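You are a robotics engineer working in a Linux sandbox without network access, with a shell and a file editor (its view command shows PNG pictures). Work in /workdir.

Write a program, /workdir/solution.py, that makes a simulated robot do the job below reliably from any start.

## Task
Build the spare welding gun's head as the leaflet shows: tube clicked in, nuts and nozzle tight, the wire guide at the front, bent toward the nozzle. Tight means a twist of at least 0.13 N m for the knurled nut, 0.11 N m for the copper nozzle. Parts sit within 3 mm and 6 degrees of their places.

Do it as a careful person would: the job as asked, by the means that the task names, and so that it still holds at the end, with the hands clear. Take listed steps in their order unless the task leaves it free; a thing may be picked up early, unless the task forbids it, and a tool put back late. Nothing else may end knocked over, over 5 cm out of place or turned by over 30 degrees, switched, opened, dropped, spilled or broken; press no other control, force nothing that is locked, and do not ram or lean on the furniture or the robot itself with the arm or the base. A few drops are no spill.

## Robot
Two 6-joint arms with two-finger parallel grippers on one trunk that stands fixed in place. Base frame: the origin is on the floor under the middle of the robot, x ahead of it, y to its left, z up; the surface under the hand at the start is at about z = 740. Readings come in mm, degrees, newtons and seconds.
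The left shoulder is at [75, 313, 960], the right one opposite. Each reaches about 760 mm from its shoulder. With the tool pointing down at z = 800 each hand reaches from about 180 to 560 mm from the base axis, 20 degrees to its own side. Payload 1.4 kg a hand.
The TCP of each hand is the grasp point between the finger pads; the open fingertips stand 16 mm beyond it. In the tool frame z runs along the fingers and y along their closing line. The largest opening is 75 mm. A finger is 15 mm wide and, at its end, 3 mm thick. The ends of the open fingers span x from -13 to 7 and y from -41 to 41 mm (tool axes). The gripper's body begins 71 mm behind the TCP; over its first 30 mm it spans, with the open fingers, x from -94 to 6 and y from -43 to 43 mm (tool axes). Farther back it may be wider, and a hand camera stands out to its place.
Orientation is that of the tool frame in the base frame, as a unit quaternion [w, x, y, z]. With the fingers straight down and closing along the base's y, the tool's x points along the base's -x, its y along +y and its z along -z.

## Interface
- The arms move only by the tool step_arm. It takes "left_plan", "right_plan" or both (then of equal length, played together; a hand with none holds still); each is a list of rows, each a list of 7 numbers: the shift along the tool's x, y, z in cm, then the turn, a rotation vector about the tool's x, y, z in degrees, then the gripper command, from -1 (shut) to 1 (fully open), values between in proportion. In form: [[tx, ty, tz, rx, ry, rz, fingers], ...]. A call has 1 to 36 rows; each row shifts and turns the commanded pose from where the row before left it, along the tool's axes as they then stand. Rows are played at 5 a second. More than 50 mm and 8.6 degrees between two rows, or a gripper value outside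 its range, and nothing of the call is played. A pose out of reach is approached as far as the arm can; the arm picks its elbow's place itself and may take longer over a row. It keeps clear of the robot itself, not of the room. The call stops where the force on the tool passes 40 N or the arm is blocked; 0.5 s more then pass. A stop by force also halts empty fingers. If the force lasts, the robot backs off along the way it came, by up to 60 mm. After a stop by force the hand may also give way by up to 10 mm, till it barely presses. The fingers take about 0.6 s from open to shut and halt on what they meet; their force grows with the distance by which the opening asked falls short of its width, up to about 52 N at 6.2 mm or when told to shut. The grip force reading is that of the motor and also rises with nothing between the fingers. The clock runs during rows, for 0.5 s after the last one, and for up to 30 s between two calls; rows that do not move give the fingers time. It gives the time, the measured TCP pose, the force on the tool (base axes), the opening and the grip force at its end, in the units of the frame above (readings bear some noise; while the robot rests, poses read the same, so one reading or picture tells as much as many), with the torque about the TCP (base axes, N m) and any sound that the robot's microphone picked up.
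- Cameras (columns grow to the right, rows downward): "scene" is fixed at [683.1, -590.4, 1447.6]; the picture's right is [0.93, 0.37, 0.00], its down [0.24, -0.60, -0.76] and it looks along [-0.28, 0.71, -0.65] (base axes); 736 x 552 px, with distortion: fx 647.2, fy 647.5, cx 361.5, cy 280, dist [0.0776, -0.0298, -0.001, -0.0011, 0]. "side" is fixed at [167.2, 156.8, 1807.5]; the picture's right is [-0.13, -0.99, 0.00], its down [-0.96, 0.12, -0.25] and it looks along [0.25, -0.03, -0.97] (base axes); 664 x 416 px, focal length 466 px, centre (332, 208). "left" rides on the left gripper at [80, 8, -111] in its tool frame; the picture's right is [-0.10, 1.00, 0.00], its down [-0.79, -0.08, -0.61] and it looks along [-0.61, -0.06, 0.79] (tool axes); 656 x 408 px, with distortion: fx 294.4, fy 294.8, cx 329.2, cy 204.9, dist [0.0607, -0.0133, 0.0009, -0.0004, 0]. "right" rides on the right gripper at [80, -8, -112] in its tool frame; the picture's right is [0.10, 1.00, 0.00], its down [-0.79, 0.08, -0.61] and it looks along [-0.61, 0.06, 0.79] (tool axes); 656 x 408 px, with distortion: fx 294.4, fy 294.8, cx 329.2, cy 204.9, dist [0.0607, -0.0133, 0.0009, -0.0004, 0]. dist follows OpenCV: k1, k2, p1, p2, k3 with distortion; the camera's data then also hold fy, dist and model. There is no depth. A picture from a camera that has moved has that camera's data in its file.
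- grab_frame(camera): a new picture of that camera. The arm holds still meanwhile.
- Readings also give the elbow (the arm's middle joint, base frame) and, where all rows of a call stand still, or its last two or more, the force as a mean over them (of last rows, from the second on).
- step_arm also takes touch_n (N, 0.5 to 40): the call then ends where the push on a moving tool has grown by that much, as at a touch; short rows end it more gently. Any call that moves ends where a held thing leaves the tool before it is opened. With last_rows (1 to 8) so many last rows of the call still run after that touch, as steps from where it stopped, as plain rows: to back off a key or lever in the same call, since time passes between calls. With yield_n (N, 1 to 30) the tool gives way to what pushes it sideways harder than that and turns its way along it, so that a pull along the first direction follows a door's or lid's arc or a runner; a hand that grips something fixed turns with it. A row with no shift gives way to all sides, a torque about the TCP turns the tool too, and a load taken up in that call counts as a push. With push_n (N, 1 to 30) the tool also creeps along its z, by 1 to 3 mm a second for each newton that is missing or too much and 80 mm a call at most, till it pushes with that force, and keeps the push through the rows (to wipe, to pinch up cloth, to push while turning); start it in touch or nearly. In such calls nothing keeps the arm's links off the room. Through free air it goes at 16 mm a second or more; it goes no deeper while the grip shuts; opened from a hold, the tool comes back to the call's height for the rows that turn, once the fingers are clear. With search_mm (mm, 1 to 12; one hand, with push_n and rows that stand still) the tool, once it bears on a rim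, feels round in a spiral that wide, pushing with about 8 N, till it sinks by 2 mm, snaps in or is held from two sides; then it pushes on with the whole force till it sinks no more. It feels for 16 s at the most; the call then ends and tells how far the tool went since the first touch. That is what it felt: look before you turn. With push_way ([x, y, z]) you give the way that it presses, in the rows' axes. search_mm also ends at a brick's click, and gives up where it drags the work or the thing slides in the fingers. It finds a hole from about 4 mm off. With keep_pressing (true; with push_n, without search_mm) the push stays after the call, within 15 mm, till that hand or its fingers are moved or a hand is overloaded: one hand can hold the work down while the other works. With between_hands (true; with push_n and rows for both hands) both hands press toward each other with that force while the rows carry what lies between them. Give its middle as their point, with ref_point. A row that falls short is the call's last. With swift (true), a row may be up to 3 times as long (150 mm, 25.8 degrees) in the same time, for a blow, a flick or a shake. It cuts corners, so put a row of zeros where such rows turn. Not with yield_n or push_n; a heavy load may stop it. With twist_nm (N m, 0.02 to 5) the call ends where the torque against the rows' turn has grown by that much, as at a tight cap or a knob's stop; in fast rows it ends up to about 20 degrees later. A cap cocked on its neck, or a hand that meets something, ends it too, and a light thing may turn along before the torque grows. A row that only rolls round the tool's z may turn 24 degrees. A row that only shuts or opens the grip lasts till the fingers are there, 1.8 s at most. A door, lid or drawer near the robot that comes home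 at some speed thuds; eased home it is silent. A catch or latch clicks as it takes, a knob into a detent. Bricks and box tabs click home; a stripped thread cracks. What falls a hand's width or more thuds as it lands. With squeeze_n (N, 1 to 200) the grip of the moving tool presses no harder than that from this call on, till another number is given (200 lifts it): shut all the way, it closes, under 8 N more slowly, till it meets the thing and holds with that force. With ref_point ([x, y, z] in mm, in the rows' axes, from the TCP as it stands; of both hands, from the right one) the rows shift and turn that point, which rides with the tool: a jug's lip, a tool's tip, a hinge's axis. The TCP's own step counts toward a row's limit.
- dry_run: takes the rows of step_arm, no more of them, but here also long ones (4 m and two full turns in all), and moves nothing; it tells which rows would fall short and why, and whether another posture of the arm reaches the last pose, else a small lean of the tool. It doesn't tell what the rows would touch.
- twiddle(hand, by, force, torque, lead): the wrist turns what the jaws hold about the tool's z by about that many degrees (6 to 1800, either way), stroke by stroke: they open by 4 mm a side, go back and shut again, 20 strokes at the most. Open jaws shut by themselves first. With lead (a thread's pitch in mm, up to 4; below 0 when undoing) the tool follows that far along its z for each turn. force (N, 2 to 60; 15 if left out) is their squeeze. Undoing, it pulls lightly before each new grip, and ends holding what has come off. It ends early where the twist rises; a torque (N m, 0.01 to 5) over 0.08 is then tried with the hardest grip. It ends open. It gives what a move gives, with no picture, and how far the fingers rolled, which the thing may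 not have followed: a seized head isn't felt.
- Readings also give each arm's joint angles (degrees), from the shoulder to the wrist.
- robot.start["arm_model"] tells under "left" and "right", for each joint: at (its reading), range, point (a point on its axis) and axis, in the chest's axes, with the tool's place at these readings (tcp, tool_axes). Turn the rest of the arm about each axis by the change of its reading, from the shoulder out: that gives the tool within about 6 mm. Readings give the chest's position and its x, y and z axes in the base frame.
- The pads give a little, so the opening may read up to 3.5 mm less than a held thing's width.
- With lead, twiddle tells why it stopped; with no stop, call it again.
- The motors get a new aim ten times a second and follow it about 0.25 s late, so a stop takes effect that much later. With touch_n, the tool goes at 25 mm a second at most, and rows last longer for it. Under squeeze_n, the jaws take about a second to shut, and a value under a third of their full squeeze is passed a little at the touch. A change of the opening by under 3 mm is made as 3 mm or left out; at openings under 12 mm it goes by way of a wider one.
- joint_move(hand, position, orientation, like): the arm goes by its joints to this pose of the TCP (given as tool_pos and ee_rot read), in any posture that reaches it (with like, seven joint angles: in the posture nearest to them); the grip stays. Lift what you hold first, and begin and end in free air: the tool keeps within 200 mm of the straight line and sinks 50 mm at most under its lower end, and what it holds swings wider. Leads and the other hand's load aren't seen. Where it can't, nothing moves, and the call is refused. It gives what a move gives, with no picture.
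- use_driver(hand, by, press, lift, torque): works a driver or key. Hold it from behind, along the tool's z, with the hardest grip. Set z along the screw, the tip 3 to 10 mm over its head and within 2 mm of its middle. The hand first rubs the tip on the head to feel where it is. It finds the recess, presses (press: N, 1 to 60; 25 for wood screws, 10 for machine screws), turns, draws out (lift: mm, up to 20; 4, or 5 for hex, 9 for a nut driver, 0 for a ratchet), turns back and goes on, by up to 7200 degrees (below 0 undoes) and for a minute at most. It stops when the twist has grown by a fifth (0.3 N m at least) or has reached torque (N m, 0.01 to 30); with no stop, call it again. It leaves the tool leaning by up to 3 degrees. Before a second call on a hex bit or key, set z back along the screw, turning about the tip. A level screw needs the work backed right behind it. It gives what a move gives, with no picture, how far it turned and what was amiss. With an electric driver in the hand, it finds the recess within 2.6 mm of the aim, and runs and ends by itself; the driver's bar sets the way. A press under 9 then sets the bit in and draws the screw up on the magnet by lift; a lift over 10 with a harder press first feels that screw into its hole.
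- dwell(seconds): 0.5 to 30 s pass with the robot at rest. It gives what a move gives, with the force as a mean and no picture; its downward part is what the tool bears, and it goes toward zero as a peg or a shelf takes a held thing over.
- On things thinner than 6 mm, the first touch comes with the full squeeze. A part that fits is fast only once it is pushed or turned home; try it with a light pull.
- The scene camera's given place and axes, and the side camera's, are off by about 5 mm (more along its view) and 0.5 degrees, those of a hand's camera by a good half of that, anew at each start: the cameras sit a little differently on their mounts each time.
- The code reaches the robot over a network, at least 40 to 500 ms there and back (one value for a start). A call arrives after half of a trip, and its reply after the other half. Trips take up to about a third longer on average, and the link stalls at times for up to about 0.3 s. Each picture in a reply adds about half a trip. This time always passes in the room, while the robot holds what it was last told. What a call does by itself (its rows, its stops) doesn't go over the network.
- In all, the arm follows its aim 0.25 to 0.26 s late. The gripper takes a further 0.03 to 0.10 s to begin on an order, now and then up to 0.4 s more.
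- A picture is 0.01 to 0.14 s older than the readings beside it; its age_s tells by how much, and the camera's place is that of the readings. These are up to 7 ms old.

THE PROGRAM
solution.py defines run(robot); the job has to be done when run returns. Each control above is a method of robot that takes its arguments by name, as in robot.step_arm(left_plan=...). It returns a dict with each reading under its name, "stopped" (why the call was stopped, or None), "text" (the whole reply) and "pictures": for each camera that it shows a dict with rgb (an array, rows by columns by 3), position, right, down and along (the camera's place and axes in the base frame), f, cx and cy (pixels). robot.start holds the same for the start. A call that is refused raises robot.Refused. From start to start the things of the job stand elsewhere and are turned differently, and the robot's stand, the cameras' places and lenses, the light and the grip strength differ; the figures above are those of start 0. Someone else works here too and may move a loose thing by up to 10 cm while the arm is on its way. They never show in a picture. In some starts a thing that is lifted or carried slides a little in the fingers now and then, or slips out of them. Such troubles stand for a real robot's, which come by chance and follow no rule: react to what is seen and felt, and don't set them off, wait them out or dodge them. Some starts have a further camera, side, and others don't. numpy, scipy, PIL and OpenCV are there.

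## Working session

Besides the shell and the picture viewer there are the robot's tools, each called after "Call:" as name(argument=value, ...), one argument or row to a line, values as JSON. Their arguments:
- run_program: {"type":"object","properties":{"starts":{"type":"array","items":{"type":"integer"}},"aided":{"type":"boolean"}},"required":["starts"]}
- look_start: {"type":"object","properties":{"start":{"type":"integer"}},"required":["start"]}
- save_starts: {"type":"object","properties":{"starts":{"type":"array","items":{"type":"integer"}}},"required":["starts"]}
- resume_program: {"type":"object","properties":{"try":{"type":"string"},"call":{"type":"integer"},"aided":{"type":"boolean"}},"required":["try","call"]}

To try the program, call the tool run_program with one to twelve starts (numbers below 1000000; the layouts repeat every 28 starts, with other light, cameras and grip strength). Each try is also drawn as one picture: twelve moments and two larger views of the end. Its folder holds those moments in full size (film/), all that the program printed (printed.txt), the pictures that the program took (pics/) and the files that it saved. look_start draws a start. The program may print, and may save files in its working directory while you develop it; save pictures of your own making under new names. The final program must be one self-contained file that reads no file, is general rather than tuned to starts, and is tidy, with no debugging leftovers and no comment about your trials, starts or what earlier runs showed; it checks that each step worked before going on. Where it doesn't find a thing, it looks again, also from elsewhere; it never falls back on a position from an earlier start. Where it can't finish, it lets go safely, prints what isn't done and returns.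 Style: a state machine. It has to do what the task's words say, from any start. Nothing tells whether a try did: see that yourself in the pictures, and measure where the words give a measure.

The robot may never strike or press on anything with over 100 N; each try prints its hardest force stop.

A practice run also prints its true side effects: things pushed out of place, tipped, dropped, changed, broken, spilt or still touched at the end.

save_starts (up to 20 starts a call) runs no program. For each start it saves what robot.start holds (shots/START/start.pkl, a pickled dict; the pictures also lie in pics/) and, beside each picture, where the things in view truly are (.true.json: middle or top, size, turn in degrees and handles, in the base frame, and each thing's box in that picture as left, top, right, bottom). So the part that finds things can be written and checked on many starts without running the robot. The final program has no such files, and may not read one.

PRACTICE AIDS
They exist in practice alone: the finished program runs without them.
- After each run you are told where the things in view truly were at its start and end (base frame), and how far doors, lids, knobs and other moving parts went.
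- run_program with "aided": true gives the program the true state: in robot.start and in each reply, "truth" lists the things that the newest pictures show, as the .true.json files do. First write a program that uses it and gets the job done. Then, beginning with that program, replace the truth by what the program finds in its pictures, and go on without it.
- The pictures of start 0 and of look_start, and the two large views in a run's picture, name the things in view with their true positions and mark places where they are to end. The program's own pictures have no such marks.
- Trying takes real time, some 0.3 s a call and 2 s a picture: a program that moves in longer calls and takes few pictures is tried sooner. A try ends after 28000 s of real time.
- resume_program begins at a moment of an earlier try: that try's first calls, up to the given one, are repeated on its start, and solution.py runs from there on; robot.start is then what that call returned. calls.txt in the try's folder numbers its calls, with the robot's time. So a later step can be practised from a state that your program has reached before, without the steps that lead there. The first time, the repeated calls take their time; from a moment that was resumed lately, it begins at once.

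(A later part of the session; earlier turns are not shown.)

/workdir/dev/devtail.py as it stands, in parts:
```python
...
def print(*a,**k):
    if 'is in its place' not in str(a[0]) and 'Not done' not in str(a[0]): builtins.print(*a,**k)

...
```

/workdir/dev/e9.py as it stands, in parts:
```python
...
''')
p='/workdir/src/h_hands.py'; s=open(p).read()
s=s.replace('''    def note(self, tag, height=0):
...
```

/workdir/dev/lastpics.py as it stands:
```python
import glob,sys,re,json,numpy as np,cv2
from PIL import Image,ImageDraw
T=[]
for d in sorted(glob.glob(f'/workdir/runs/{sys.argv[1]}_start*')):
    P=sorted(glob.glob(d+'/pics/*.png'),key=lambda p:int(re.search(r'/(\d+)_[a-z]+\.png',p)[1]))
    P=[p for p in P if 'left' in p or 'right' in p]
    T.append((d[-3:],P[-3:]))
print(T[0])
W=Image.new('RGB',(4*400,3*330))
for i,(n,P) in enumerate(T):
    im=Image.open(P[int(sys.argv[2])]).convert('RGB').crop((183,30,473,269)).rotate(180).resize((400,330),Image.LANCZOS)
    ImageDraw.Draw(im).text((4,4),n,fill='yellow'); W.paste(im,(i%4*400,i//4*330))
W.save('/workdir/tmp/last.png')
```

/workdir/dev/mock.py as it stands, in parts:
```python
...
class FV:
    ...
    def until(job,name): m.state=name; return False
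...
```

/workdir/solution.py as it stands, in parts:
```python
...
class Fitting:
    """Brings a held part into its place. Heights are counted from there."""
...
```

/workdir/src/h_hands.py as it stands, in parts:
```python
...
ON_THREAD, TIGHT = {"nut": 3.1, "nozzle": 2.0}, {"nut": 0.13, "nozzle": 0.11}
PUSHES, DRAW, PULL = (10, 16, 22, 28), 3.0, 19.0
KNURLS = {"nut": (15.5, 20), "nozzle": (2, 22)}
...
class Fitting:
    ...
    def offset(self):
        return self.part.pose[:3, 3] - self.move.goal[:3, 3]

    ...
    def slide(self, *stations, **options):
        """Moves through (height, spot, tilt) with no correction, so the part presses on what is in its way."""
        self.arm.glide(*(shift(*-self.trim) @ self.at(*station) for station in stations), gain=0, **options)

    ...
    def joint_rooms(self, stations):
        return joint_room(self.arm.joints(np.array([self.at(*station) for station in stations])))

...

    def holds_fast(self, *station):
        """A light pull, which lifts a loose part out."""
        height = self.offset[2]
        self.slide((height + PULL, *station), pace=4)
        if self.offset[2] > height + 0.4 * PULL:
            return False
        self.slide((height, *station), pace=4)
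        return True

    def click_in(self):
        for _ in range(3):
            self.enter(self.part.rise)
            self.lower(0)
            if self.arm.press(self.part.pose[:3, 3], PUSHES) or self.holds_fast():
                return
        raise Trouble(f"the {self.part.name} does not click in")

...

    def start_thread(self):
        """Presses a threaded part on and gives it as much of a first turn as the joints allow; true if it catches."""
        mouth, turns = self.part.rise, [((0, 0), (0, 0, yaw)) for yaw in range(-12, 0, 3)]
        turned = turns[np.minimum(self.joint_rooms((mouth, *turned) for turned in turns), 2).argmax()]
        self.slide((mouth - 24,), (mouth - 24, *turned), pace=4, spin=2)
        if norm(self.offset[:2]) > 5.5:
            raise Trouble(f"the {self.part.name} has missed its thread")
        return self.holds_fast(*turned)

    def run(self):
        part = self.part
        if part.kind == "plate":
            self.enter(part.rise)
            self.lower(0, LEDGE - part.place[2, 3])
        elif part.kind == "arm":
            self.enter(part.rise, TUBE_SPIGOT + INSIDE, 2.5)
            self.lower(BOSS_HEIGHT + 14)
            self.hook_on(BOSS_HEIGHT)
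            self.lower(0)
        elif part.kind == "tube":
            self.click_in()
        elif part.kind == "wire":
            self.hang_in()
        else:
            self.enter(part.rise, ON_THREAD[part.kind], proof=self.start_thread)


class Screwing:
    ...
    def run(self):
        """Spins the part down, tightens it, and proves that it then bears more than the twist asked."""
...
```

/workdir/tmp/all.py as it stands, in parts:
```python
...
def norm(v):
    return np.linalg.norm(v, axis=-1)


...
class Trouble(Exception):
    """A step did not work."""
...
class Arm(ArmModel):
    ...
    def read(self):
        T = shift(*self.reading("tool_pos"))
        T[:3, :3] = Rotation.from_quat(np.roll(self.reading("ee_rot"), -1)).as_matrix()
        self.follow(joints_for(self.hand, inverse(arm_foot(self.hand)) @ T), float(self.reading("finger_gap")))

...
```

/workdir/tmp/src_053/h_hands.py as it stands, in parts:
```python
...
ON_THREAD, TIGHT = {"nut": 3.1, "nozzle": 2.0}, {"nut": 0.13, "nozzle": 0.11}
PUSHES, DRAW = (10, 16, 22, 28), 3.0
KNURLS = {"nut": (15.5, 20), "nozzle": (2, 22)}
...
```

```bash
cd /workdir; cat src/i_job.py
```

```text
# ---------------------------------------------------------------------------------------------
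# The state machine
# ---------------------------------------------------------------------------------------------

MOST_TROUBLES = 12


class Job:
    """Each state is a method that does one step and gives the next state."""

    def __init__(self, robot):
        self.room = Room(robot)
        self.lookout = Lookout(self.room)
        self.todo = list(self.lookout.parts)
        self.arm = self.move = self.last = self.failed = None
        self.troubles, self.confirmed = 0, False

    @property
    def part(self):
        return self.todo[0]

    def run(self, state):
        while state:
            try:
                self.last, state = state, state()
            except Trouble as trouble:
                print(f"Trouble: {trouble}.")
                self.failed, self.troubles = state, self.troubles + 1
                state = self.recover if self.troubles <= MOST_TROUBLES else self.give_up

    def survey(self):
        for arm in self.room.arms[::-1]:
            self.lookout.survey(arm)
        return self.next_part

    def next_part(self):
        self.troubles = 0
        return self.plan if self.todo else self.finish

    def find(self):
        last = self.part.pose
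        self.lookout.seek(self.part)
        self.confirmed = norm((self.part.pose - last)[:3, 3]) < 10
        return self.plan

    def plan(self):
        if not self.part.known:
            return self.find
        stops = table_stops(self.room, self.part, self.lookout.ground, self.part.rests[:3])
        if self.part.kind == "wire":
            stops += list(self.lookout.block.pose @ shift(*TUBE_IN_BLOCK) @ turn(2, np.arange(0, 360, 20)))
        self.move = next_move(self.room, self.part, stops)
        self.arm = self.move.arm
        return self.approach

    def approach(self):
        """Goes near the part and makes sure that it is still there, unless a second look has just confirmed that."""
        move, arm, part = self.move, self.arm, self.part
        planned, confirmed, self.confirmed = part.pose, self.confirmed, False
        arm.opening = move.opening
        arm.travel(arm.joints(backed_off(planned @ move.approach, move.in_upward)))
        view = self.room.view(arm)
        expected = view.showing(part) >= 25
        if part not in self.lookout.refresh(view) and expected:
            if not confirmed:
                part.known = False
                raise Trouble(f"the {part.name} is not where it was")
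            self.lookout.put(part, planned, 2, 3)
        return self.take

    def nudge(self):
        """Shifts a part that neither hand can take where it lies."""
        self.arm, start, end = best_push(self.room, self.part, self.troubles)
        arm = self.arm
        arm.opening = 0.0
        arm.travel(arm.joints(backed_off(start, True)))
        self.lookout.measure_head(self.room.view(arm))
        arm.glide(backed_off(start, True, 10), pace=8)
        arm.settle(start, 3, 1.5, 3)
        arm.glide(end, pace=5, gain=0)
        arm.glide(backed_off(arm.tool, True), gain=0)
        return self.find

    def take(self):
        move, arm, part = self.move, self.arm, self.part
        arm.advance(part.pose @ move.approach, move.in_upward, np.clip((move.opening - move.width) / 6, 0.6, 2),
                    lambda: self.lookout.glance(arm, part) @ move.approach)
        off = untwist(inverse(part.pose @ move.approach) @ arm.tool) * [1, 0, 1, 0, 1, 0]
        arm.shut(30 if part.kind == "plate" else 200)
        if abs(arm.gap - move.width + 1.5) > 3.5 or arm.gap < 0.5:
            raise Trouble(f"the {part.name} is not between the fingers")
        lift = max(move.lift, part.over_head * (part.goal[2, 3] + part.rise + 5 - part.pose[2, 3])) + 12
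        arm.take_on(part, move.grasp @ twist(off))
        if not part.raised(part.pose):
            arm.draw_out()
        lifted = shift(z=lift) @ arm.tool
        arm.glide(lifted)
        arm.settle(lifted, 8, 6, 2)
        return self.fit if move.stop is None else self.set_down if move.to_table else self.stand_up

    def let_go(self, opening, upward):
        arm = self.arm
        arm.unload()
        arm.opening = opening
        arm.glide(backed_off(arm.tool, upward))

    def set_down(self):
        """Leaves the part on the table, to be taken anew."""
        arm, part = self.arm, self.part
        stop = self.move.goal if self.move.to_table else resting_place(self.room, arm, self.lookout.ground)

        def at(height):
            return shift(z=height) @ stop @ inverse(part.node.pose)

        arm.travel(arm.joints(at(30)))
        self.lookout.sight(arm)
        for height in (14, 6, -1):
            arm.glide(at(height), pace=5, gain=0.8)
        arm.settle(at(0), 5, 1.5, 1)
        self.let_go(self.move.release, self.move.out_upward or not self.move.to_table)
        self.lookout.put(part, stop, 3, 4)
        return self.plan

    def leave_here(self):
        """Lowers a part that cannot be carried on until it touches, and lets go."""
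        arm, part = self.arm, self.part
        arm.glide(shift(z=-part.shape.height(part.pose)) @ arm.tool, pace=5, touch_n=15)
        self.let_go(self.move.release, True)
        return self.find

    def stand_up(self):
        """Leaves the wire guide in the block, where it can be taken by any of its sides."""
        fitting = Fitting(self.lookout, self.move)
        self.arm.travel(self.arm.joints(fitting.at(self.part.rise + 20)))
        fitting.enter(self.part.rise, 5.5, 1.6)
        fitting.lower(0)
        self.let_go(self.move.release, self.move.out_upward)
        self.lookout.put(self.part, self.move.goal, 2, 5)
        return self.plan

    def fit(self):
        fitting = Fitting(self.lookout, self.move)
        self.arm.travel(self.arm.joints(fitting.at(self.part.rise + 20)))
        self.lookout.sight(self.arm)
        if not fitting.feasible():
            return self.set_down
        fitting.run()
        return self.release

    def release(self):
        self.part.fast = self.part.kind not in TIGHT
        self.let_go(self.move.release, self.move.out_upward)
        return self.check

    def screw(self):
        screwing = Screwing(self.room, self.part)
        arm = self.arm = screwing.arm
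        arm.opening = screwing.opening
        arm.travel(arm.joints(backed_off(screwing.at(screwing.arc), screwing.upward)))

        def look():
            self.lookout.measure_head(self.room.view(arm))
            return screwing.at(screwing.arc)

        arm.advance(look(), screwing.upward, 2, look)
        screwing.run()
        self.part.fast = True
        arm.opening = screwing.opening
        arm.glide(backed_off(arm.tool, screwing.upward))
        return self.check

    def check(self):
        """Sees whether the part sits in its place, or ready to be screwed down."""
        part, last = self.part, None
        loose_thread = part.kind in TIGHT and not part.fast
        highest = part.rise if loose_thread else 2.5
        for off in self.lookout.inspect(self.arm, part):
            if norm(off[:2]) < 2.5 and norm(off[3:] * [1, 1, 0.3]) < 4.5 and off[2] < highest:
                break
            last = part.pose
        else:
            part.known, part.fast = last is not None, part.loose_fit
            if part.known:
                self.lookout.put(part, last, 1, 2)
            raise Trouble(f"the {part.name} does not sit in its place")
        if loose_thread:
            return self.screw
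        if not part.fast:
            raise Trouble(f"the {part.name} is not fast")
        self.room.belief.reset(part.node, part.goal, variances(0.4, 0.4, 0.3, 0.3, 0.3, 1.0))
        part.fitted = True
        print(f"The {part.name} is in its place.")
        self.todo.pop(0)
        return self.next_part

    def recover(self):
        """Frees the hand and goes on from what is still true."""
        arm = self.arm
        if arm is None:
            return self.survey
        arm.resync()
        arm.still(3)
        if not arm.load and arm.gap > 1.5:
            arm.opening = min(max(arm.gap + 10, arm.opening), FULL_GAP)
        part, before = self.part, arm.tool
        mouth = part.goal[2, 3] + part.rise
        rise = mouth + 15 - part.pose[2, 3] if arm.load and part.over_head else 30
        arm.glide(shift(z=max(rise, 10)) @ before, pace=8, gain=0)
        if arm.load and self.failed == self.fit and part.over_head and part.pose[2, 3] < mouth:
            arm.glide(before, pace=8, gain=0)
            return self.release
        if arm.load and self.failed == self.fit and self.troubles % 2:
            return self.fit
        if self.failed in (self.take, self.fit, self.stand_up) or self.failed == self.approach and part.known:
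            part.grasps.avoid(self.move.index)
        if arm.load:
            low = part.shape.height(part.pose) < 75
            return self.leave_here if self.failed == self.set_down and low else self.set_down
        if self.failed == self.take:
            part.known &= part.over_head
        if part.over_head:
            return self.plan if self.failed == self.check else self.check
        if self.failed == self.plan:
            return self.nudge if self.last == self.find else self.find
        return self.plan

    def give_up(self):
        for part in self.todo:
            print(f"Not done: {part.name}.")
        for way in (self.set_down, self.leave_here):
            if self.arm and self.arm.load:
                with contextlib.suppress(Trouble):
                    way()
        return self.finish

    def finish(self):
        for arm in self.room.arms:
            try:
                arm.park()
            except Trouble as trouble:
                print(f"Trouble: {trouble}.")
        return None


def run(robot):
    job = Job(robot)
    job.run(job.survey)
```

```bash
cd /workdir; python dev/lastpics.py 053 -1; ls -la tmp/last.png; cat runs/053_start412/printed.txt | tail -30
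```

```text
('144', ['/workdir/runs/053_start144/pics/604_left.png', '/workdir/runs/053_start144/pics/606_left.png', '/workdir/runs/053_start144/pics/618_left.png'])
-rw-r--r-- 1 agent agent 1722481 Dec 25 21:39 tmp/last.png
The collimator lens is in its place.
The focus lens is in its place.
The seal frame is in its place.
The cover glass is in its place.
The front plate is in its place.
The knurled nut is in its place.
Trouble: the knurled nut does not sit in its place.
Trouble: the knurled nut was not found.
Trouble: the knurled nut was not found.
Trouble: the knurled nut was not found.
Trouble: the knurled nut was not found.
Trouble: the knurled nut was not found.
Trouble: the knurled nut was not found.
Trouble: the knurled nut was not found.
Trouble: the knurled nut was not found.
Trouble: the knurled nut was not found.
Trouble: the knurled nut was not found.
Trouble: the knurled nut was not found.
Trouble: the knurled nut was not found.
Not done: knurled nut.
Not done: scale tube.
Not done: guide arm.
Not done: copper nozzle.
Not done: wire guide.
```

View /workdir/tmp/last.png

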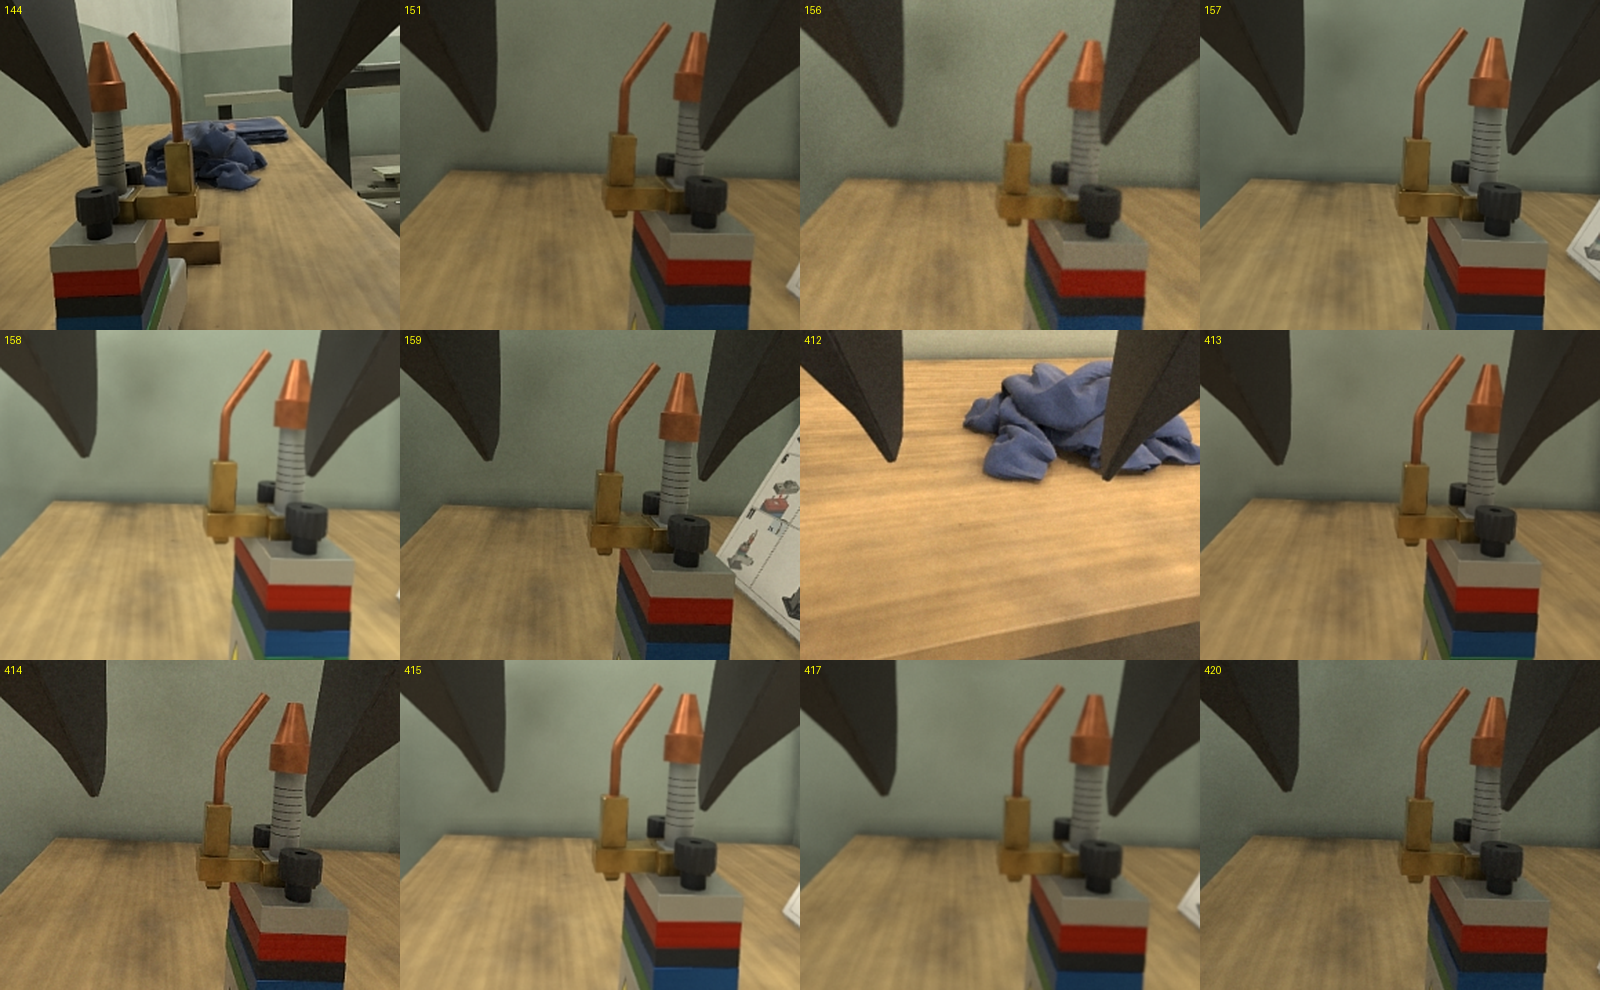

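```bash
cd /workdir; for r in 054 055 056; do echo "== $r"; cut -c1-220 runs/${r}_start412/printed.txt | tail -40; done; sed -n 300,304p runs/053_start413/calls.txt | cut -c1-400; ls runs/053_start413
```

```text
== 054
start t 617.8 [501.3, -110.0, 903.9] [-0.134, 0.76, 0.627, 0.109] [-0.7, -0.7, -0.8] 18.5
    {'name': 'front plate', 'centre': [498.0, -83.0, 879.0], 'size': [72.0, 40.0, 24.0], 'yaw': -90.0, 'tilt': 0, 'foot_top_z': [867.0, 891.0]}
    {'name': 'knurled nut', 'centre': [498.0, -109.0, 899.0], 'size': [20.0, 20.0, 21.0], 'yaw': 159.0, 'tilt': 1, 'foot_top_z': [888.0, 910.0]}
    {'name': 'knurled nut', 'centre': [498.0, -56.0, 889.0], 'size': [20.0, 20.0, 21.0], 'yaw': -49.0, 'tilt': 0, 'foot_top_z': [879.0, 900.0]}
finger_gap: 57.4
left_finger_force: 0.1
left_joint angles: [-19.9, -11.7, 0.0, 99.6, 65.2, 89.9, 0.1]
left_elbow: [28.0, 288.0, 1218.2]
right_tool_pos: [501.3, -110.0, 903.9]
right_ee_rot: [-0.134, 0.76, 0.627, 0.109]
right_wrist_force: [-0.7, -0.7, -0.8]
right_moment: [0.06, -0.02, 0.06]
right_finger_gap: 18.5
right_finger_force: 52.6
right_joint angles: [12.1, 39.9, 0.0, 73.8, 62.2, 70.5, 113.8]
right_elbow: [245.1, -260.0, 1163.1]
right joints allow a turn about the tool's z of: [0.0, -240.0]
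chest position: [-0.1, -0.0, 960.0]
chest axes: [[1.0, 0.0, 0.0], [0.0, 1.0, 0.0], [0.0, 0.0, 1.0]]
Traceback (most recent call last):
  File "solution.py", line 9, in run
    show(cam,robot.grab_frame(camera=cam))
    ~~~~^^^^^^^^^^^^^^^^^^^^^^^^^^^^^^^^^^
  File "solution.py", line 4, in show
    print(tag,'t',r['t'],r['right_tool_pos'],r['right_ee_rot'],r['right_wrist_force'],r['right_finger_gap'])
                  ~^^^^^
KeyError: 't'
== 055
up (0, 0, 8, 0) [-0.8 -0.2 4.5] F [-1.0 -0.3 -1.0] [498.0, -110.0, 903.0] yaw 159.0 tilt 1 foot 893.0 
back (0, 0, 8, 45) [44.6 11.8 -6.8] F [-3.5 -1.0 -0.8] [544.0, -99.0, 889.0] yaw -156.0 tilt 17 foot 876.0 
over (0, 0, 6, 45) [43.4 12.1 -9.9] F [-3.3 -0.6 0.0]  
land (0, 0, -11, 45) [48.2 13.3 -23.2] F [-2.9 -0.5 -0.4] [558.0, -96.0, 877.0] yaw -156.0 tilt 17 foot 864.0 
press (0, 0, -11, 45) [49.0 13.2 -21.8] F [-2.4 -0.2 0.1]  
turned 0 (0, 0, -11, 45) [49.0 13.2 -21.7] F [-1.6 -1.0 0.7] [558.0, -96.0, 877.0] yaw -156.0 tilt 17 foot 864.0 
pull5 (0, 0, 5, 45) [45.0 12.4 -5.9] F [-2.5 -1.3 0.0] [551.0, -97.0, 889.0] yaw -156.0 tilt 16 foot 875.0 
pull14 (0, 0, 14, 45) [43.1 11.9 2.0] F [-1.7 -0.1 0.2] [555.0, -96.0, 903.0] yaw -156.0 tilt 18 foot 889.0 
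press (0, 0, -24, 45) [50.2 13.6 -51.2] F [2.1 0.1 -2.3]  
turned 0 (0, 0, -24, 45) [51.4 14.0 -46.9] F [1.6 0.3 -1.0] [561.0, -95.0, 860.0] yaw -156.0 tilt 19 foot 846.0 
pull5 (0, 0, 5, 45) [44.4 12.4 -16.4] F [3.3 0.5 -0.5] [548.0, -98.0, 886.0] yaw -156.0 tilt 18 foot 872.0 
pull14 (0, 0, 14, 45) [44.1 12.3 -1.1] F [-2.6 0.0 0.0] [543.0, -99.0, 889.0] yaw -156.0 tilt 16 foot 876.0 
pull22 (0, 0, 22, 45) [48.8 13.5 25.2] F [-2.1 -1.7 2.0] [548.0, -98.0, 900.0] yaw -156.0 tilt 17 foot 886.0 
== 056
up (0, 0, 8, 0) [-0.8 -0.2 4.5] F [-1.0 -0.3 -1.0] [498.0, -110.0, 903.0] yaw 159.0 tilt 1 foot 893.0 
back (0, 0, 8, 21) [0.0 0.8 7.9] F [-5.1 -1.2 -1.9] [498.0, -108.0, 904.0] yaw 180.0 tilt 1 foot 894.0 
over (0, 0, 6, 21) [0.2 1.2 7.3] F [-1.8 0.1 -0.5]  
land (0, 0, -11, 21) [0.5 2.5 1.7] F [2.7 -0.6 4.5] [499.0, -107.0, 898.0] yaw 179.0 tilt 0 foot 888.0 
up (0, 0, 8, 21) [0.3 2.6 7.6] F [-1.6 0.1 -0.8]  
over (0, 2, 6, 21) [0.3 4.1 7.7] F [2.1 -0.3 0.9]  
land (0, 2, -11, 21) [1.1 4.4 1.8] F [1.7 -1.0 4.0] [500.0, -106.0, 899.0] yaw 180.0 tilt 1 foot 888.0 
up (0, 2, 8, 21) [-0.7 4.5 6.6] F [-9.1 -1.3 -1.4]  
over (2, 0, 6, 21) [1.6 3.2 7.4] F [-3.7 -0.4 -1.3]  
land (2, 0, -11, 21) [2.1 4.5 1.8] F [2.2 0.4 5.1] [501.0, -106.0, 899.0] yaw 179.0 tilt 1 foot 888.0 
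up (2, 0, 8, 21) [2.4 3.3 8.3] F [5.0 -0.3 0.1]  
over (-2, 0, 6, 21) [0.0 2.8 5.1] F [3.5 0.1 2.3]  
land (-2, 0, -11, 21) [-1.1 1.9 0.2] F [6.0 -0.1 5.2] [498.0, -108.0, 894.0] yaw 176.0 tilt 0 foot 884.0 
press (-2, 0, -11, 21) [-1.2 1.9 0.2] F [5.2 -0.7 6.3]  
turned 0 (-2, 0, -11, 21) [-1.2 1.9 0.2] F [6.1 -0.6 6.4] [498.0, -108.0, 894.0] yaw 176.0 tilt 0 foot 884.0 
pull5 (-2, 0, 5, 21) [-1.4 2.1 0.8] F [-3.5 -0.7 -2.1] [498.0, -108.0, 894.0] yaw 177.0 tilt 0 foot 884.0 
pull14 (-2, 0, 14, 21) [-2.2 2.0 9.3] F [4.5 -0.2 -0.6] [497.0, -108.0, 902.0] yaw 177.0 tilt 0 foot 892.0 
press (-2, 0, -24, 21) [-1.4 1.9 -0.6] F [3.6 -1.6 8.3]  
turned 0 (-2, 0, -24, 21) [-1.4 2.0 -0.6] F [2.3 -0.8 7.9] [498.0, -108.0, 894.0] yaw 176.0 tilt 0 foot 884.0 
pull5 (-2, 0, 5, 21) [-1.4 2.0 0.7] F [-2.3 -1.4 -2.1] [498.0, -108.0, 894.0] yaw 176.0 tilt 0 foot 884.0 
pull14 (-2, 0, 14, 21) [-2.6 1.6 8.3] F [-6.5 -0.8 -1.4] [497.0, -108.0, 902.0] yaw 177.0 tilt 0 foot 891.0 
press (-2, 0, -24, 21) [-1.5 1.7 -0.6] F [5.0 -0.6 9.7]  
turned 3 (-2, 0, -24, 18) [-1.4 1.5 -1.0] F [4.0 -1.3 7.4] [498.0, -108.0, 894.0] yaw 172.0 tilt 0 foot 884.0 
pull5 (-2, 0, 5, 18) [-1.6 1.6 0.3] F [-6.3 -0.7 -3.4] [498.0, -108.0, 894.0] yaw 173.0 tilt 0 foot 884.0 
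pull14 (-2, 0, 14, 18) [-1.7 1.5 0.8] F [-2.8 0.1 -4.8] [498.0, -108.0, 894.0] yaw 173.0 tilt 0 foot 884.0 
pull22 (-2, 0, 22, 18) [-1.4 0.6 1.2] F [-2.0 0.4 -6.9] [498.0, -108.0, 894.0] yaw 173.0 tilt 0 foot 884.0 
300 588.9 s grab_frame
301 612.6 s step_arm
302 612.7 s grab_frame
303 613.9 s step_arm
304 614.9 s step_arm
calls.txt
film
film.png
pics
printed.txt
solution.py
```

```bash
cd /workdir; grep -l "nozzle does not sit" runs/0[3-5]*/printed.txt; echo ---; grep -l "nut does not sit" runs/0[3-5]*/printed.txt; echo ---; grep -l "nozzle has missed" runs/0[3-5]*/printed.txt; echo ---; grep -l "nut has missed" runs/0[3-5]*/printed.txt; echo; ls -d runs/0[3-5]* | wc -l; for d in runs/052* runs/053*; do echo $d $(stat -c %y $d/calls.txt | cut -c12-19) $(stat -c %y $d/pics/$(ls -tr $d/pics | head -1) | cut -c12-19) $(tail -1 $d/calls.txt); done
```

```text
runs/049_start64/printed.txt
---
runs/043_start15/printed.txt
runs/048_start51/printed.txt
runs/050_start69/printed.txt
runs/053_start412/printed.txt
---
---
runs/050_start66/printed.txt
runs/050_start73/printed.txt
runs/053_start415/printed.txt

137
runs/052_start142 00:00:00 00:00:00 565 1212.0 s step_arm
runs/052_start143 00:00:00 00:00:00 577 1262.7 s step_arm
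runs/052_start145 00:00:00 00:00:00 672 1542.5 s step_arm
runs/052_start146 00:00:00 00:00:00 653 1540.3 s step_arm
runs/052_start147 00:00:00 00:00:00 613 1334.4 s step_arm
runs/052_start148 00:00:00 00:00:00 602 1495.5 s step_arm
runs/052_start149 00:00:00 00:00:00 558 1278.8 s step_arm
runs/052_start150 00:00:00 00:00:00 616 1305.8 s step_arm
runs/052_start152 00:00:00 00:00:00 578 1295.0 s step_arm
runs/052_start153 00:00:00 00:00:00 617 1467.7 s step_arm
runs/052_start154 00:00:00 00:00:00 554 1383.2 s step_arm
runs/052_start155 00:00:00 00:00:00 606 1394.0 s step_arm
runs/053_start144 00:00:00 00:00:00 562 1184.9 s step_arm
runs/053_start151 00:00:00 00:00:00 675 1574.9 s step_arm
runs/053_start156 00:00:00 00:00:00 803 1788.9 s step_arm
runs/053_start157 00:00:00 00:00:00 599 1299.6 s step_arm
runs/053_start158 00:00:00 00:00:00 634 1379.6 s step_arm
runs/053_start159 00:00:00 00:00:00 567 1313.6 s step_arm
runs/053_start412 00:00:00 00:00:00 1057 1820.8 s step_arm
runs/053_start413 00:00:00 00:00:00 646 1354.1 s step_arm
runs/053_start414 00:00:00 00:00:00 585 1356.9 s step_arm
runs/053_start415 00:00:00 00:00:00 760 2020.7 s step_arm
runs/053_start417 00:00:00 00:00:00 558 1193.6 s step_arm
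runs/053_start420 00:00:00 00:00:00 572 1294.0 s step_arm
```

```bash
cd /workdir; for f in runs/049_start64 runs/043_start15 runs/048_start51 runs/050_start69; do echo == $f; grep -n -B7 -A2 -m1 -E "(nozzle|nut) does not sit" $f/printed.txt | cut -c1-170; done
```

```text
== runs/049_start64
8-[409] Trouble in fit: the guide arm slipped out of the fingers.
9-dropped copper nozzle [188. -95.  58.]
10-[469] Trouble in fit: the copper nozzle slipped out of the fingers.
11-[625] Trouble in fit: the copper nozzle cannot be brought over its place.
12-[630] Trouble in set_down: the left arm did not get to its goal.
13-[635] Trouble in set_down: the left arm did not get to its goal.
14-[647] Trouble in approach: the copper nozzle is not where it was.
15:[689] Trouble in check: the copper nozzle does not sit in its place.
16-[743] Trouble in find: the copper nozzle was not found.
17-[754] Trouble in check: the copper nozzle does not sit in its place.
== runs/043_start15
1-[124] Trouble in fit: the cover glass slipped out of the fingers.
2:[237] Trouble in check: the knurled nut does not sit in its place.
3-[242] Trouble in approach: the knurled nut is not where it was.
4-[287] Trouble in take: the guide arm slipped out of the fingers.
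== runs/048_start51
3-[83] Trouble in approach: the focus lens is not where it was.
4-[90] Trouble in approach: the focus lens is not where it was.
5-[97] Trouble in approach: the focus lens is not where it was.
6-[104] Trouble in approach: the focus lens is not where it was.
7-dropped knurled nut [  60. -119.   93.]
8-[240] Trouble in fit: the knurled nut slipped out of the fingers.
9-[249] Trouble in approach: the knurled nut is not where it was.
10:[325] Trouble in check: the knurled nut does not sit in its place.
11-[330] Trouble in plan: neither hand can take the knurled nut.
12-[333] Trouble in plan: neither hand can take the knurled nut.
== runs/050_start69
1-dropped knurled nut [ 27. -27. 200.]
2-[215] Trouble in fit: the knurled nut slipped out of the fingers.
3:[225] Trouble in check: the knurled nut does not sit in its place.
4-[257] Trouble in approach: the right arm did not get to its goal.
5-[262] Trouble in approach: the right arm did not get to its goal.
```

```bash
cd /workdir/dev; python - <<'E'
from ed import sub
f='h_hands.py'
import os
print(open('ed.py').read())
s=open('../src/h_hands.py').read()
def rep(a,b):
    global s
    assert s.count(a)==1,a
    s=s.replace(a,b)
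rep("PUSHES, DRAW, PULL = (10, 16, 22, 28), 3.0, 19.0","PUSHES, DRAW = (10, 16, 22, 28), 3.0")
rep('''    def holds_fast(self, *station):
        """A light pull, which lifts a loose part out."""
        height = self.offset[2]
        self.slide((height + PULL, *station), pace=4)
        if self.offset[2] > height + 0.4 * PULL:
''','''    def holds_fast(self, height, *station):
        """A light pull, which lifts a loose part from the height where it sits."""
        self.slide((height + 22, *station), pace=4)
        if self.offset[2] > height + 8:
''')
rep("or self.holds_fast():","or self.holds_fast(0):")
a=s.index("    def start_thread(self):"); b=s.index("    def run(self):",a)
s=s[:a]+'''    def start_thread(self):
        """Presses a threaded part on and gives it a first turn, where the joints allow it; true if it catches.
        A nut on the tip of its stud stands only a little higher than on the thread, so it is tried with a pull."""
        part, mouth = self.part, self.part.rise
        seat = mouth - ON_THREAD[part.kind]
        ways = [[((0, 0), (0, 0, yaw)) for yaw in (back, back - 12)] for back in range(0, 13, 3)]
        before, after = max(ways, key=lambda way: min(2, *self.joint_rooms((mouth, *end) for end in way)))
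        self.slide((mouth - 24, *before), (mouth - 24, *after), pace=4, spin=2)
        if norm(self.offset[:2]) > 5.5 or self.offset[2] > seat:
            raise Trouble(f"the {part.name} has missed its thread")
        if part.kind != "nut":
            self.slide((mouth, *after), pace=4)
        elif not self.holds_fast(seat, *after):
            print(f"The {part.name} has not caught its thread yet.")
            return False
        return True

'''+s[b:]
open('../src/h_hands.py','w').write(s)
E
cd ..; diff -r src tmp/src_053; cat dev/mk.sh; sed -n 1,200p dev/mock.py | head -120; grep -n "def joint_room" -A6 src/*.py; grep -n "def glide" -A42 src/*.py | cut -d- -f3- | head -70
```

```text
def sub(p,a,b):
    p='/workdir/src/'+p; s=open(p).read(); assert s.count(a)==1,(p,a,s.count(a)); open(p,'w').write(s.replace(a,b))

diff -r src/h_hands.py tmp/src_053/h_hands.py
73,75c73,75
<     def enter(self, mouth, depth=INSIDE, play=1.0, proof=lambda: True):
<         """Tries the likeliest spot that is left, until the part goes in and passes a proof. It allows for the way
<         in which the part drifts as it comes down. The camera errs most along its line of sight."""
---
>     def enter(self, mouth, depth=INSIDE, play=1.0):
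>         """Tries the likeliest spot that is left, allowing for the way in which the part drifts as it comes down.
>         The camera errs most along its line of sight."""
81,83c81
<             inside = self.land(mouth, spot - drift, depth)
<             landed = self.offset[:2]
<             if inside and proof():
---
>             if self.land(mouth, spot - drift, depth):
85,86c83,84
<             drift += (landed - spot) / (k + 2)
<             odds *= 1 - 0.9 * np.exp(-(norm(SPOTS - landed) / play) ** 2)
---
>             drift += (self.offset[:2] - spot) / (k + 2)
>             odds *= 1 - 0.9 * np.exp(-(norm(SPOTS - self.offset[:2]) / play) ** 2)
131,134c129,132
<     def holds_fast(self, height, *station):
<         """A light pull, which lifts a loose part from the height where it sits."""
<         self.slide((height + 22, *station), pace=4)
<         if self.offset[2] > height + 8:
---
>     def holds_fast(self):
>         """A light pull, which lifts a loose part out."""
>         self.slide((22,), pace=4)
>         if self.offset[2] > 8:
136c134
<         self.slide((height, *station), pace=4)
---
>         self.slide((0,), pace=4)
143c141
<             if self.arm.press(self.part.pose[:3, 3], PUSHES) or self.holds_fast(0):
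---
>             if self.arm.press(self.part.pose[:3, 3], PUSHES) or self.holds_fast():
176,190c174,182
<         """Presses a threaded part on and gives it a first turn, where the joints allow it; true if it catches.
<         A nut on the tip of its stud stands only a little higher than on the thread, so it is tried with a pull."""
<         part, mouth = self.part, self.part.rise
<         seat = mouth - ON_THREAD[part.kind]
<         ways = [[((0, 0), (0, 0, yaw)) for yaw in (back, back - 12)] for back in range(0, 13, 3)]
<         before, after = max(ways, key=lambda way: min(2, *self.joint_rooms((mouth, *end) for end in way)))
<         self.slide((mouth - 24, *before), (mouth - 24, *after), pace=4, spin=2)
<         if norm(self.offset[:2]) > 5.5 or self.offset[2] > seat:
<             raise Trouble(f"the {part.name} has missed its thread")
<         if part.kind != "nut":
<             self.slide((mouth, *after), pace=4)
<         elif not self.holds_fast(seat, *after):
<             print(f"The {part.name} has not caught its thread yet.")
<             return False
<         return True
---
>         """Presses a threaded part on and gives it as much of a first turn as the joints allow."""
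>         mouth, turns = self.part.rise, [((0, 0), (0, 0, yaw)) for yaw in range(-12, 1, 3)]
>         depth = ON_THREAD[self.part.kind]
>         self.enter(mouth, depth)
>         turned = turns[np.minimum(self.joint_rooms((mouth, *turned) for turned in turns), 2).argmax()]
>         self.slide((mouth - 24,), (mouth - 24, *turned), pace=4, spin=2)
>         if norm(self.offset[:2]) > 5.5 or mouth - self.offset[2] < depth:
>             raise Trouble(f"the {self.part.name} has missed its thread")
>         self.slide((mouth, *turned), pace=4)
207c199
<             self.enter(part.rise, ON_THREAD[part.kind], proof=self.start_thread)
---
>             self.start_thread()
#!/bin/bash
# mk.sh [tail.py]: solution.py = src/*.py + devtail + tail
cd /workdir; cat src/*.py ${1:+dev/devtail.py dev/$1} > solution.py; python -c "import ast;ast.parse(open('solution.py').read())" && wc -l solution.py
exec(open('/workdir/dev/lib.py').read())
os.chdir('/workdir/tmp'); exec(open('/workdir/dev/devtail.py').read().replace("open('trace.txt','w')","open(f'trace{sys.argv[1]}.txt','w')").replace('_register()\n\n','\n'))
def checkpoint(*a): pass
def dump(): pass
class Mock:
    class Refused(Exception): pass
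    def __init__(s,st):
        s.start=start(st); s.r={k:v for k,v in s.start.items() if k!='pictures'}; s.T={}; s.t=0; s.turned=0
        for h in HANDS:
            T=shift(*s.r[h+'_tool_pos']); T[:3,:3]=Rotation.from_quat(np.roll(s.r[h+'_ee_rot'],-1)).as_matrix(); s.T[h]=T
    def joint_move(s,**kw): return dict(s.r)
    def step_arm(s,**kw):
        h='left' if 'left_plan' in kw else 'right'; rows=np.array(kw[h+'_plan']); T=s.T[h]; stop=None; text=''; job=s.job
        assert 1<=len(rows)<=36 and (norm(rows[:,:3])<=5).all() and (norm(rows[:,3:6])<=8.6).all(), rows
        if 'twist_nm' in kw:
            s.turned+=1
            if s.turned>2: rows=rows[:1]; stop='the torque grew'
        elif not job.todo or job.part.kind not in TIGHT or job.arm.load: s.turned=0
        for r in rows: T=T@twist(r[:6]*[10,10,10,1,1,1])
        s.T[h]=T; s.t+=len(rows)*.2+.9; gap=(rows[-1,6]+1)/2*75
        if gap<1: gap=(job.move.width if s.state!='screw' else 20)-1
        s.r.update({h+'_tool_pos':T[:3,3],h+'_ee_rot':np.roll(Rotation.from_matrix(T[:3,:3]).as_quat(),1),h+'_finger_gap':gap,'t':s.t,'stopped':stop,'text':text})
        return dict(s.r)
class FV:
    def showing(s,p): return 100
Room.view=lambda self,arm: DEV['views'].append(dict(fits=[])) or FV()
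Lookout.glance=lambda self,arm,part: part.pose
Lookout.refresh=lambda self,v: self.parts
Lookout.measure_head=lambda self,v: None
Lookout.sight=lambda self,arm: True
def _insp(self,arm,part): part.node.pose=part.goal; yield np.zeros(6)
Lookout.inspect=_insp
_note=lambda *a: None
Arm.press=lambda self,p,f: True

for st in map(int,sys.argv[1:]):
    m=Mock(st); job=m.job=true_job(st,m); say('=====',st)
    def until(job,name): m.state=name; return False
    import io,contextlib
    b=io.StringIO()
    with contextlib.redirect_stdout(b): drive(job,job.next_part,until)
    print(st,[l for l in b.getvalue().split('\n') if l and 'is in its place' not in l],flush=True)
src/a_geometry.py:159:def joint_room(q):
src/a_geometry.py-160-    """Degrees left to the nearest joint limit; the elbow's count for less, as it straightens quickly."""
src/a_geometry.py-161-    room = np.minimum(q - JOINT_RANGE[:, 0], JOINT_RANGE[:, 1] - q)
src/a_geometry.py-162-    return (room * [1, 1, 0.5, 1, 1, 1] - [0, 0, 8, 0, 0, 0]).min(-1)
src/a_geometry.py-163-
--
src/h_hands.py:89:    def joint_rooms(self, stations):
src/h_hands.py-90-        return joint_room(self.arm.joints(np.array([self.at(*station) for station in stations])))
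src/h_hands.py-91-
src/h_hands.py-92-    def corners(self, height, tilt):
src/h_hands.py-93-        """The corners toward which the part can lean, those that leave the joints most room first."""
src/h_hands.py-94-        room = self.joint_rooms(leaning(height, corner, tilt) for corner in DIAGONALS)
src/h_hands.py-95-        return [DIAGONALS[k] for k in np.argsort(-room) if room[k] >= min(2, room.max())]
src/e_motion.py:117:    def glide(self, *goals, pace=15.0, gain=1.0, **options):
        """Moves straight through poses. The command keeps its lead over the last aim, and makes up for
        a share (gain) of what the tool has fallen short of that aim."""
        start = self.aim + gain * (self.q - self.aim)
        stations = (self.poses(start)[-1],) + goals
        path = np.vstack([self.line(a, b)[1:] for a, b in zip(stations, goals)])
        stopped = self.play(path + self.command - start, pace, **options)
        if not stopped:
            self.aim = path[-1]
        return stopped

    def settle(self, goal, across, along, tries=5):
        """Corrects the command until the tool is within across (level) and along (upright) mm of a pose."""
        for attempt in range(tries + 1):
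            miss = self.tool[:3, 3] - goal[:3, 3]
            tilt = norm(untwist(inverse(goal) @ self.tool)[3:])
            if norm(miss[:2]) < across and abs(miss[2]) < along and tilt < 1.0:
                return True
            if attempt < tries and self.glide(goal, gain=0.8):
                break
        return False

    def advance(self, goal, upward, slack, look):
        """Closes in on a pose in steps, since the joints lag evenly as long as they keep their way. Before the fingers
        pass the part, look() gives the pose anew, and the sideways error is brought under slack (mm)."""
        def station(distance):
            return backed_off(goal, upward, distance) @ shift(y=aside)

        def step_to(distance, gain=0.8):
            if self.glide(station(distance), pace=8, gain=gain):
                raise Trouble(f"the {self.hand} hand was stopped")
            return norm((self.tool - station(distance))[:3, 3]) < 6.5

        for aside in (0, 1.2, -1.2):
            step_to(30, 0 if aside else 0.8)
            step_to(19)
            for _ in range(4):
                goal = look()
                if abs(untwist(inverse(station(19)) @ self.tool)[1]) < slack:
                    break
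                step_to(19, 0.7)
            step_to(9)
            if step_to(4) and step_to(0):
```

```bash
cd /workdir; dev/mk.sh; cd dev; python - <<'E'
s=open('mock.py').read()
s=s.replace("for st in map(int,sys.argv[1:]):",'''_hf=Fitting.holds_fast; _n=[0]
def _h(self,*a):
    r=_hf(self,*a); _n[0]+=1; print('pull',self.part.name,r,a,file=sys.stderr,flush=True)
    if _n[0]%2: return False
    self.slide((a[0],*a[1:]),pace=4); return True
Fitting.holds_fast=_h
for st in map(int,sys.argv[1:]):''').replace("def until(job,name): m.state=name; return False","def until(job,name): m.state=name; return bool(job.todo) and job.part.kind=='wire'")
open('mock2.py','w').write(s)
E
(timeout 200 python mock2.py 20 2>&1 | tail -12 | cut -c1-400) & (timeout 200 python mock2.py 23 2>&1 | tail -12 | cut -c1-400); wait; awk 'length>120' ../solution.py | wc -l; python -m pyflakes ../solution.py 2>&1 | head -3
```

```text
2294 solution.py
pull knurled nut False (5.9, (0, 0), (0, 0, -12))
pull knurled nut False (5.9, (0, 0), (0, 0, -12))
pull knurled nut False (5.9, (0, 0), (0, 0, -9))
pull knurled nut False (5.9, (0, 0), (0, 0, -9))
20 ['The knurled nut has not caught its thread yet.', 'The knurled nut has not caught its thread yet.', 'end: calls 252 t=550.2000000000011 real=77 todo 1']
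pull knurled nut False (5.9, (0, 0), (0, 0, -12))
pull knurled nut False (5.9, (0, 0), (0, 0, -12))
pull knurled nut False (5.9, (0, 0), (0, 0, -12))
pull knurled nut False (5.9, (0, 0), (0, 0, -12))
23 ['The knurled nut has not caught its thread yet.', 'The knurled nut has not caught its thread yet.', 'end: calls 239 t=494.70000000000147 real=84 todo 1']
0
python3.13: No module named pyflakes
```

```bash
cd /workdir; cp solution.py tmp/solution_058.py; rm -rf tmp/src_058; cp -r src tmp/src_058; ls runs | sed 's/.*start//' | sort -n | uniq | awk '$1>400' | tr '\n' ' '
```

```text
412 413 414 415 417 420 
```

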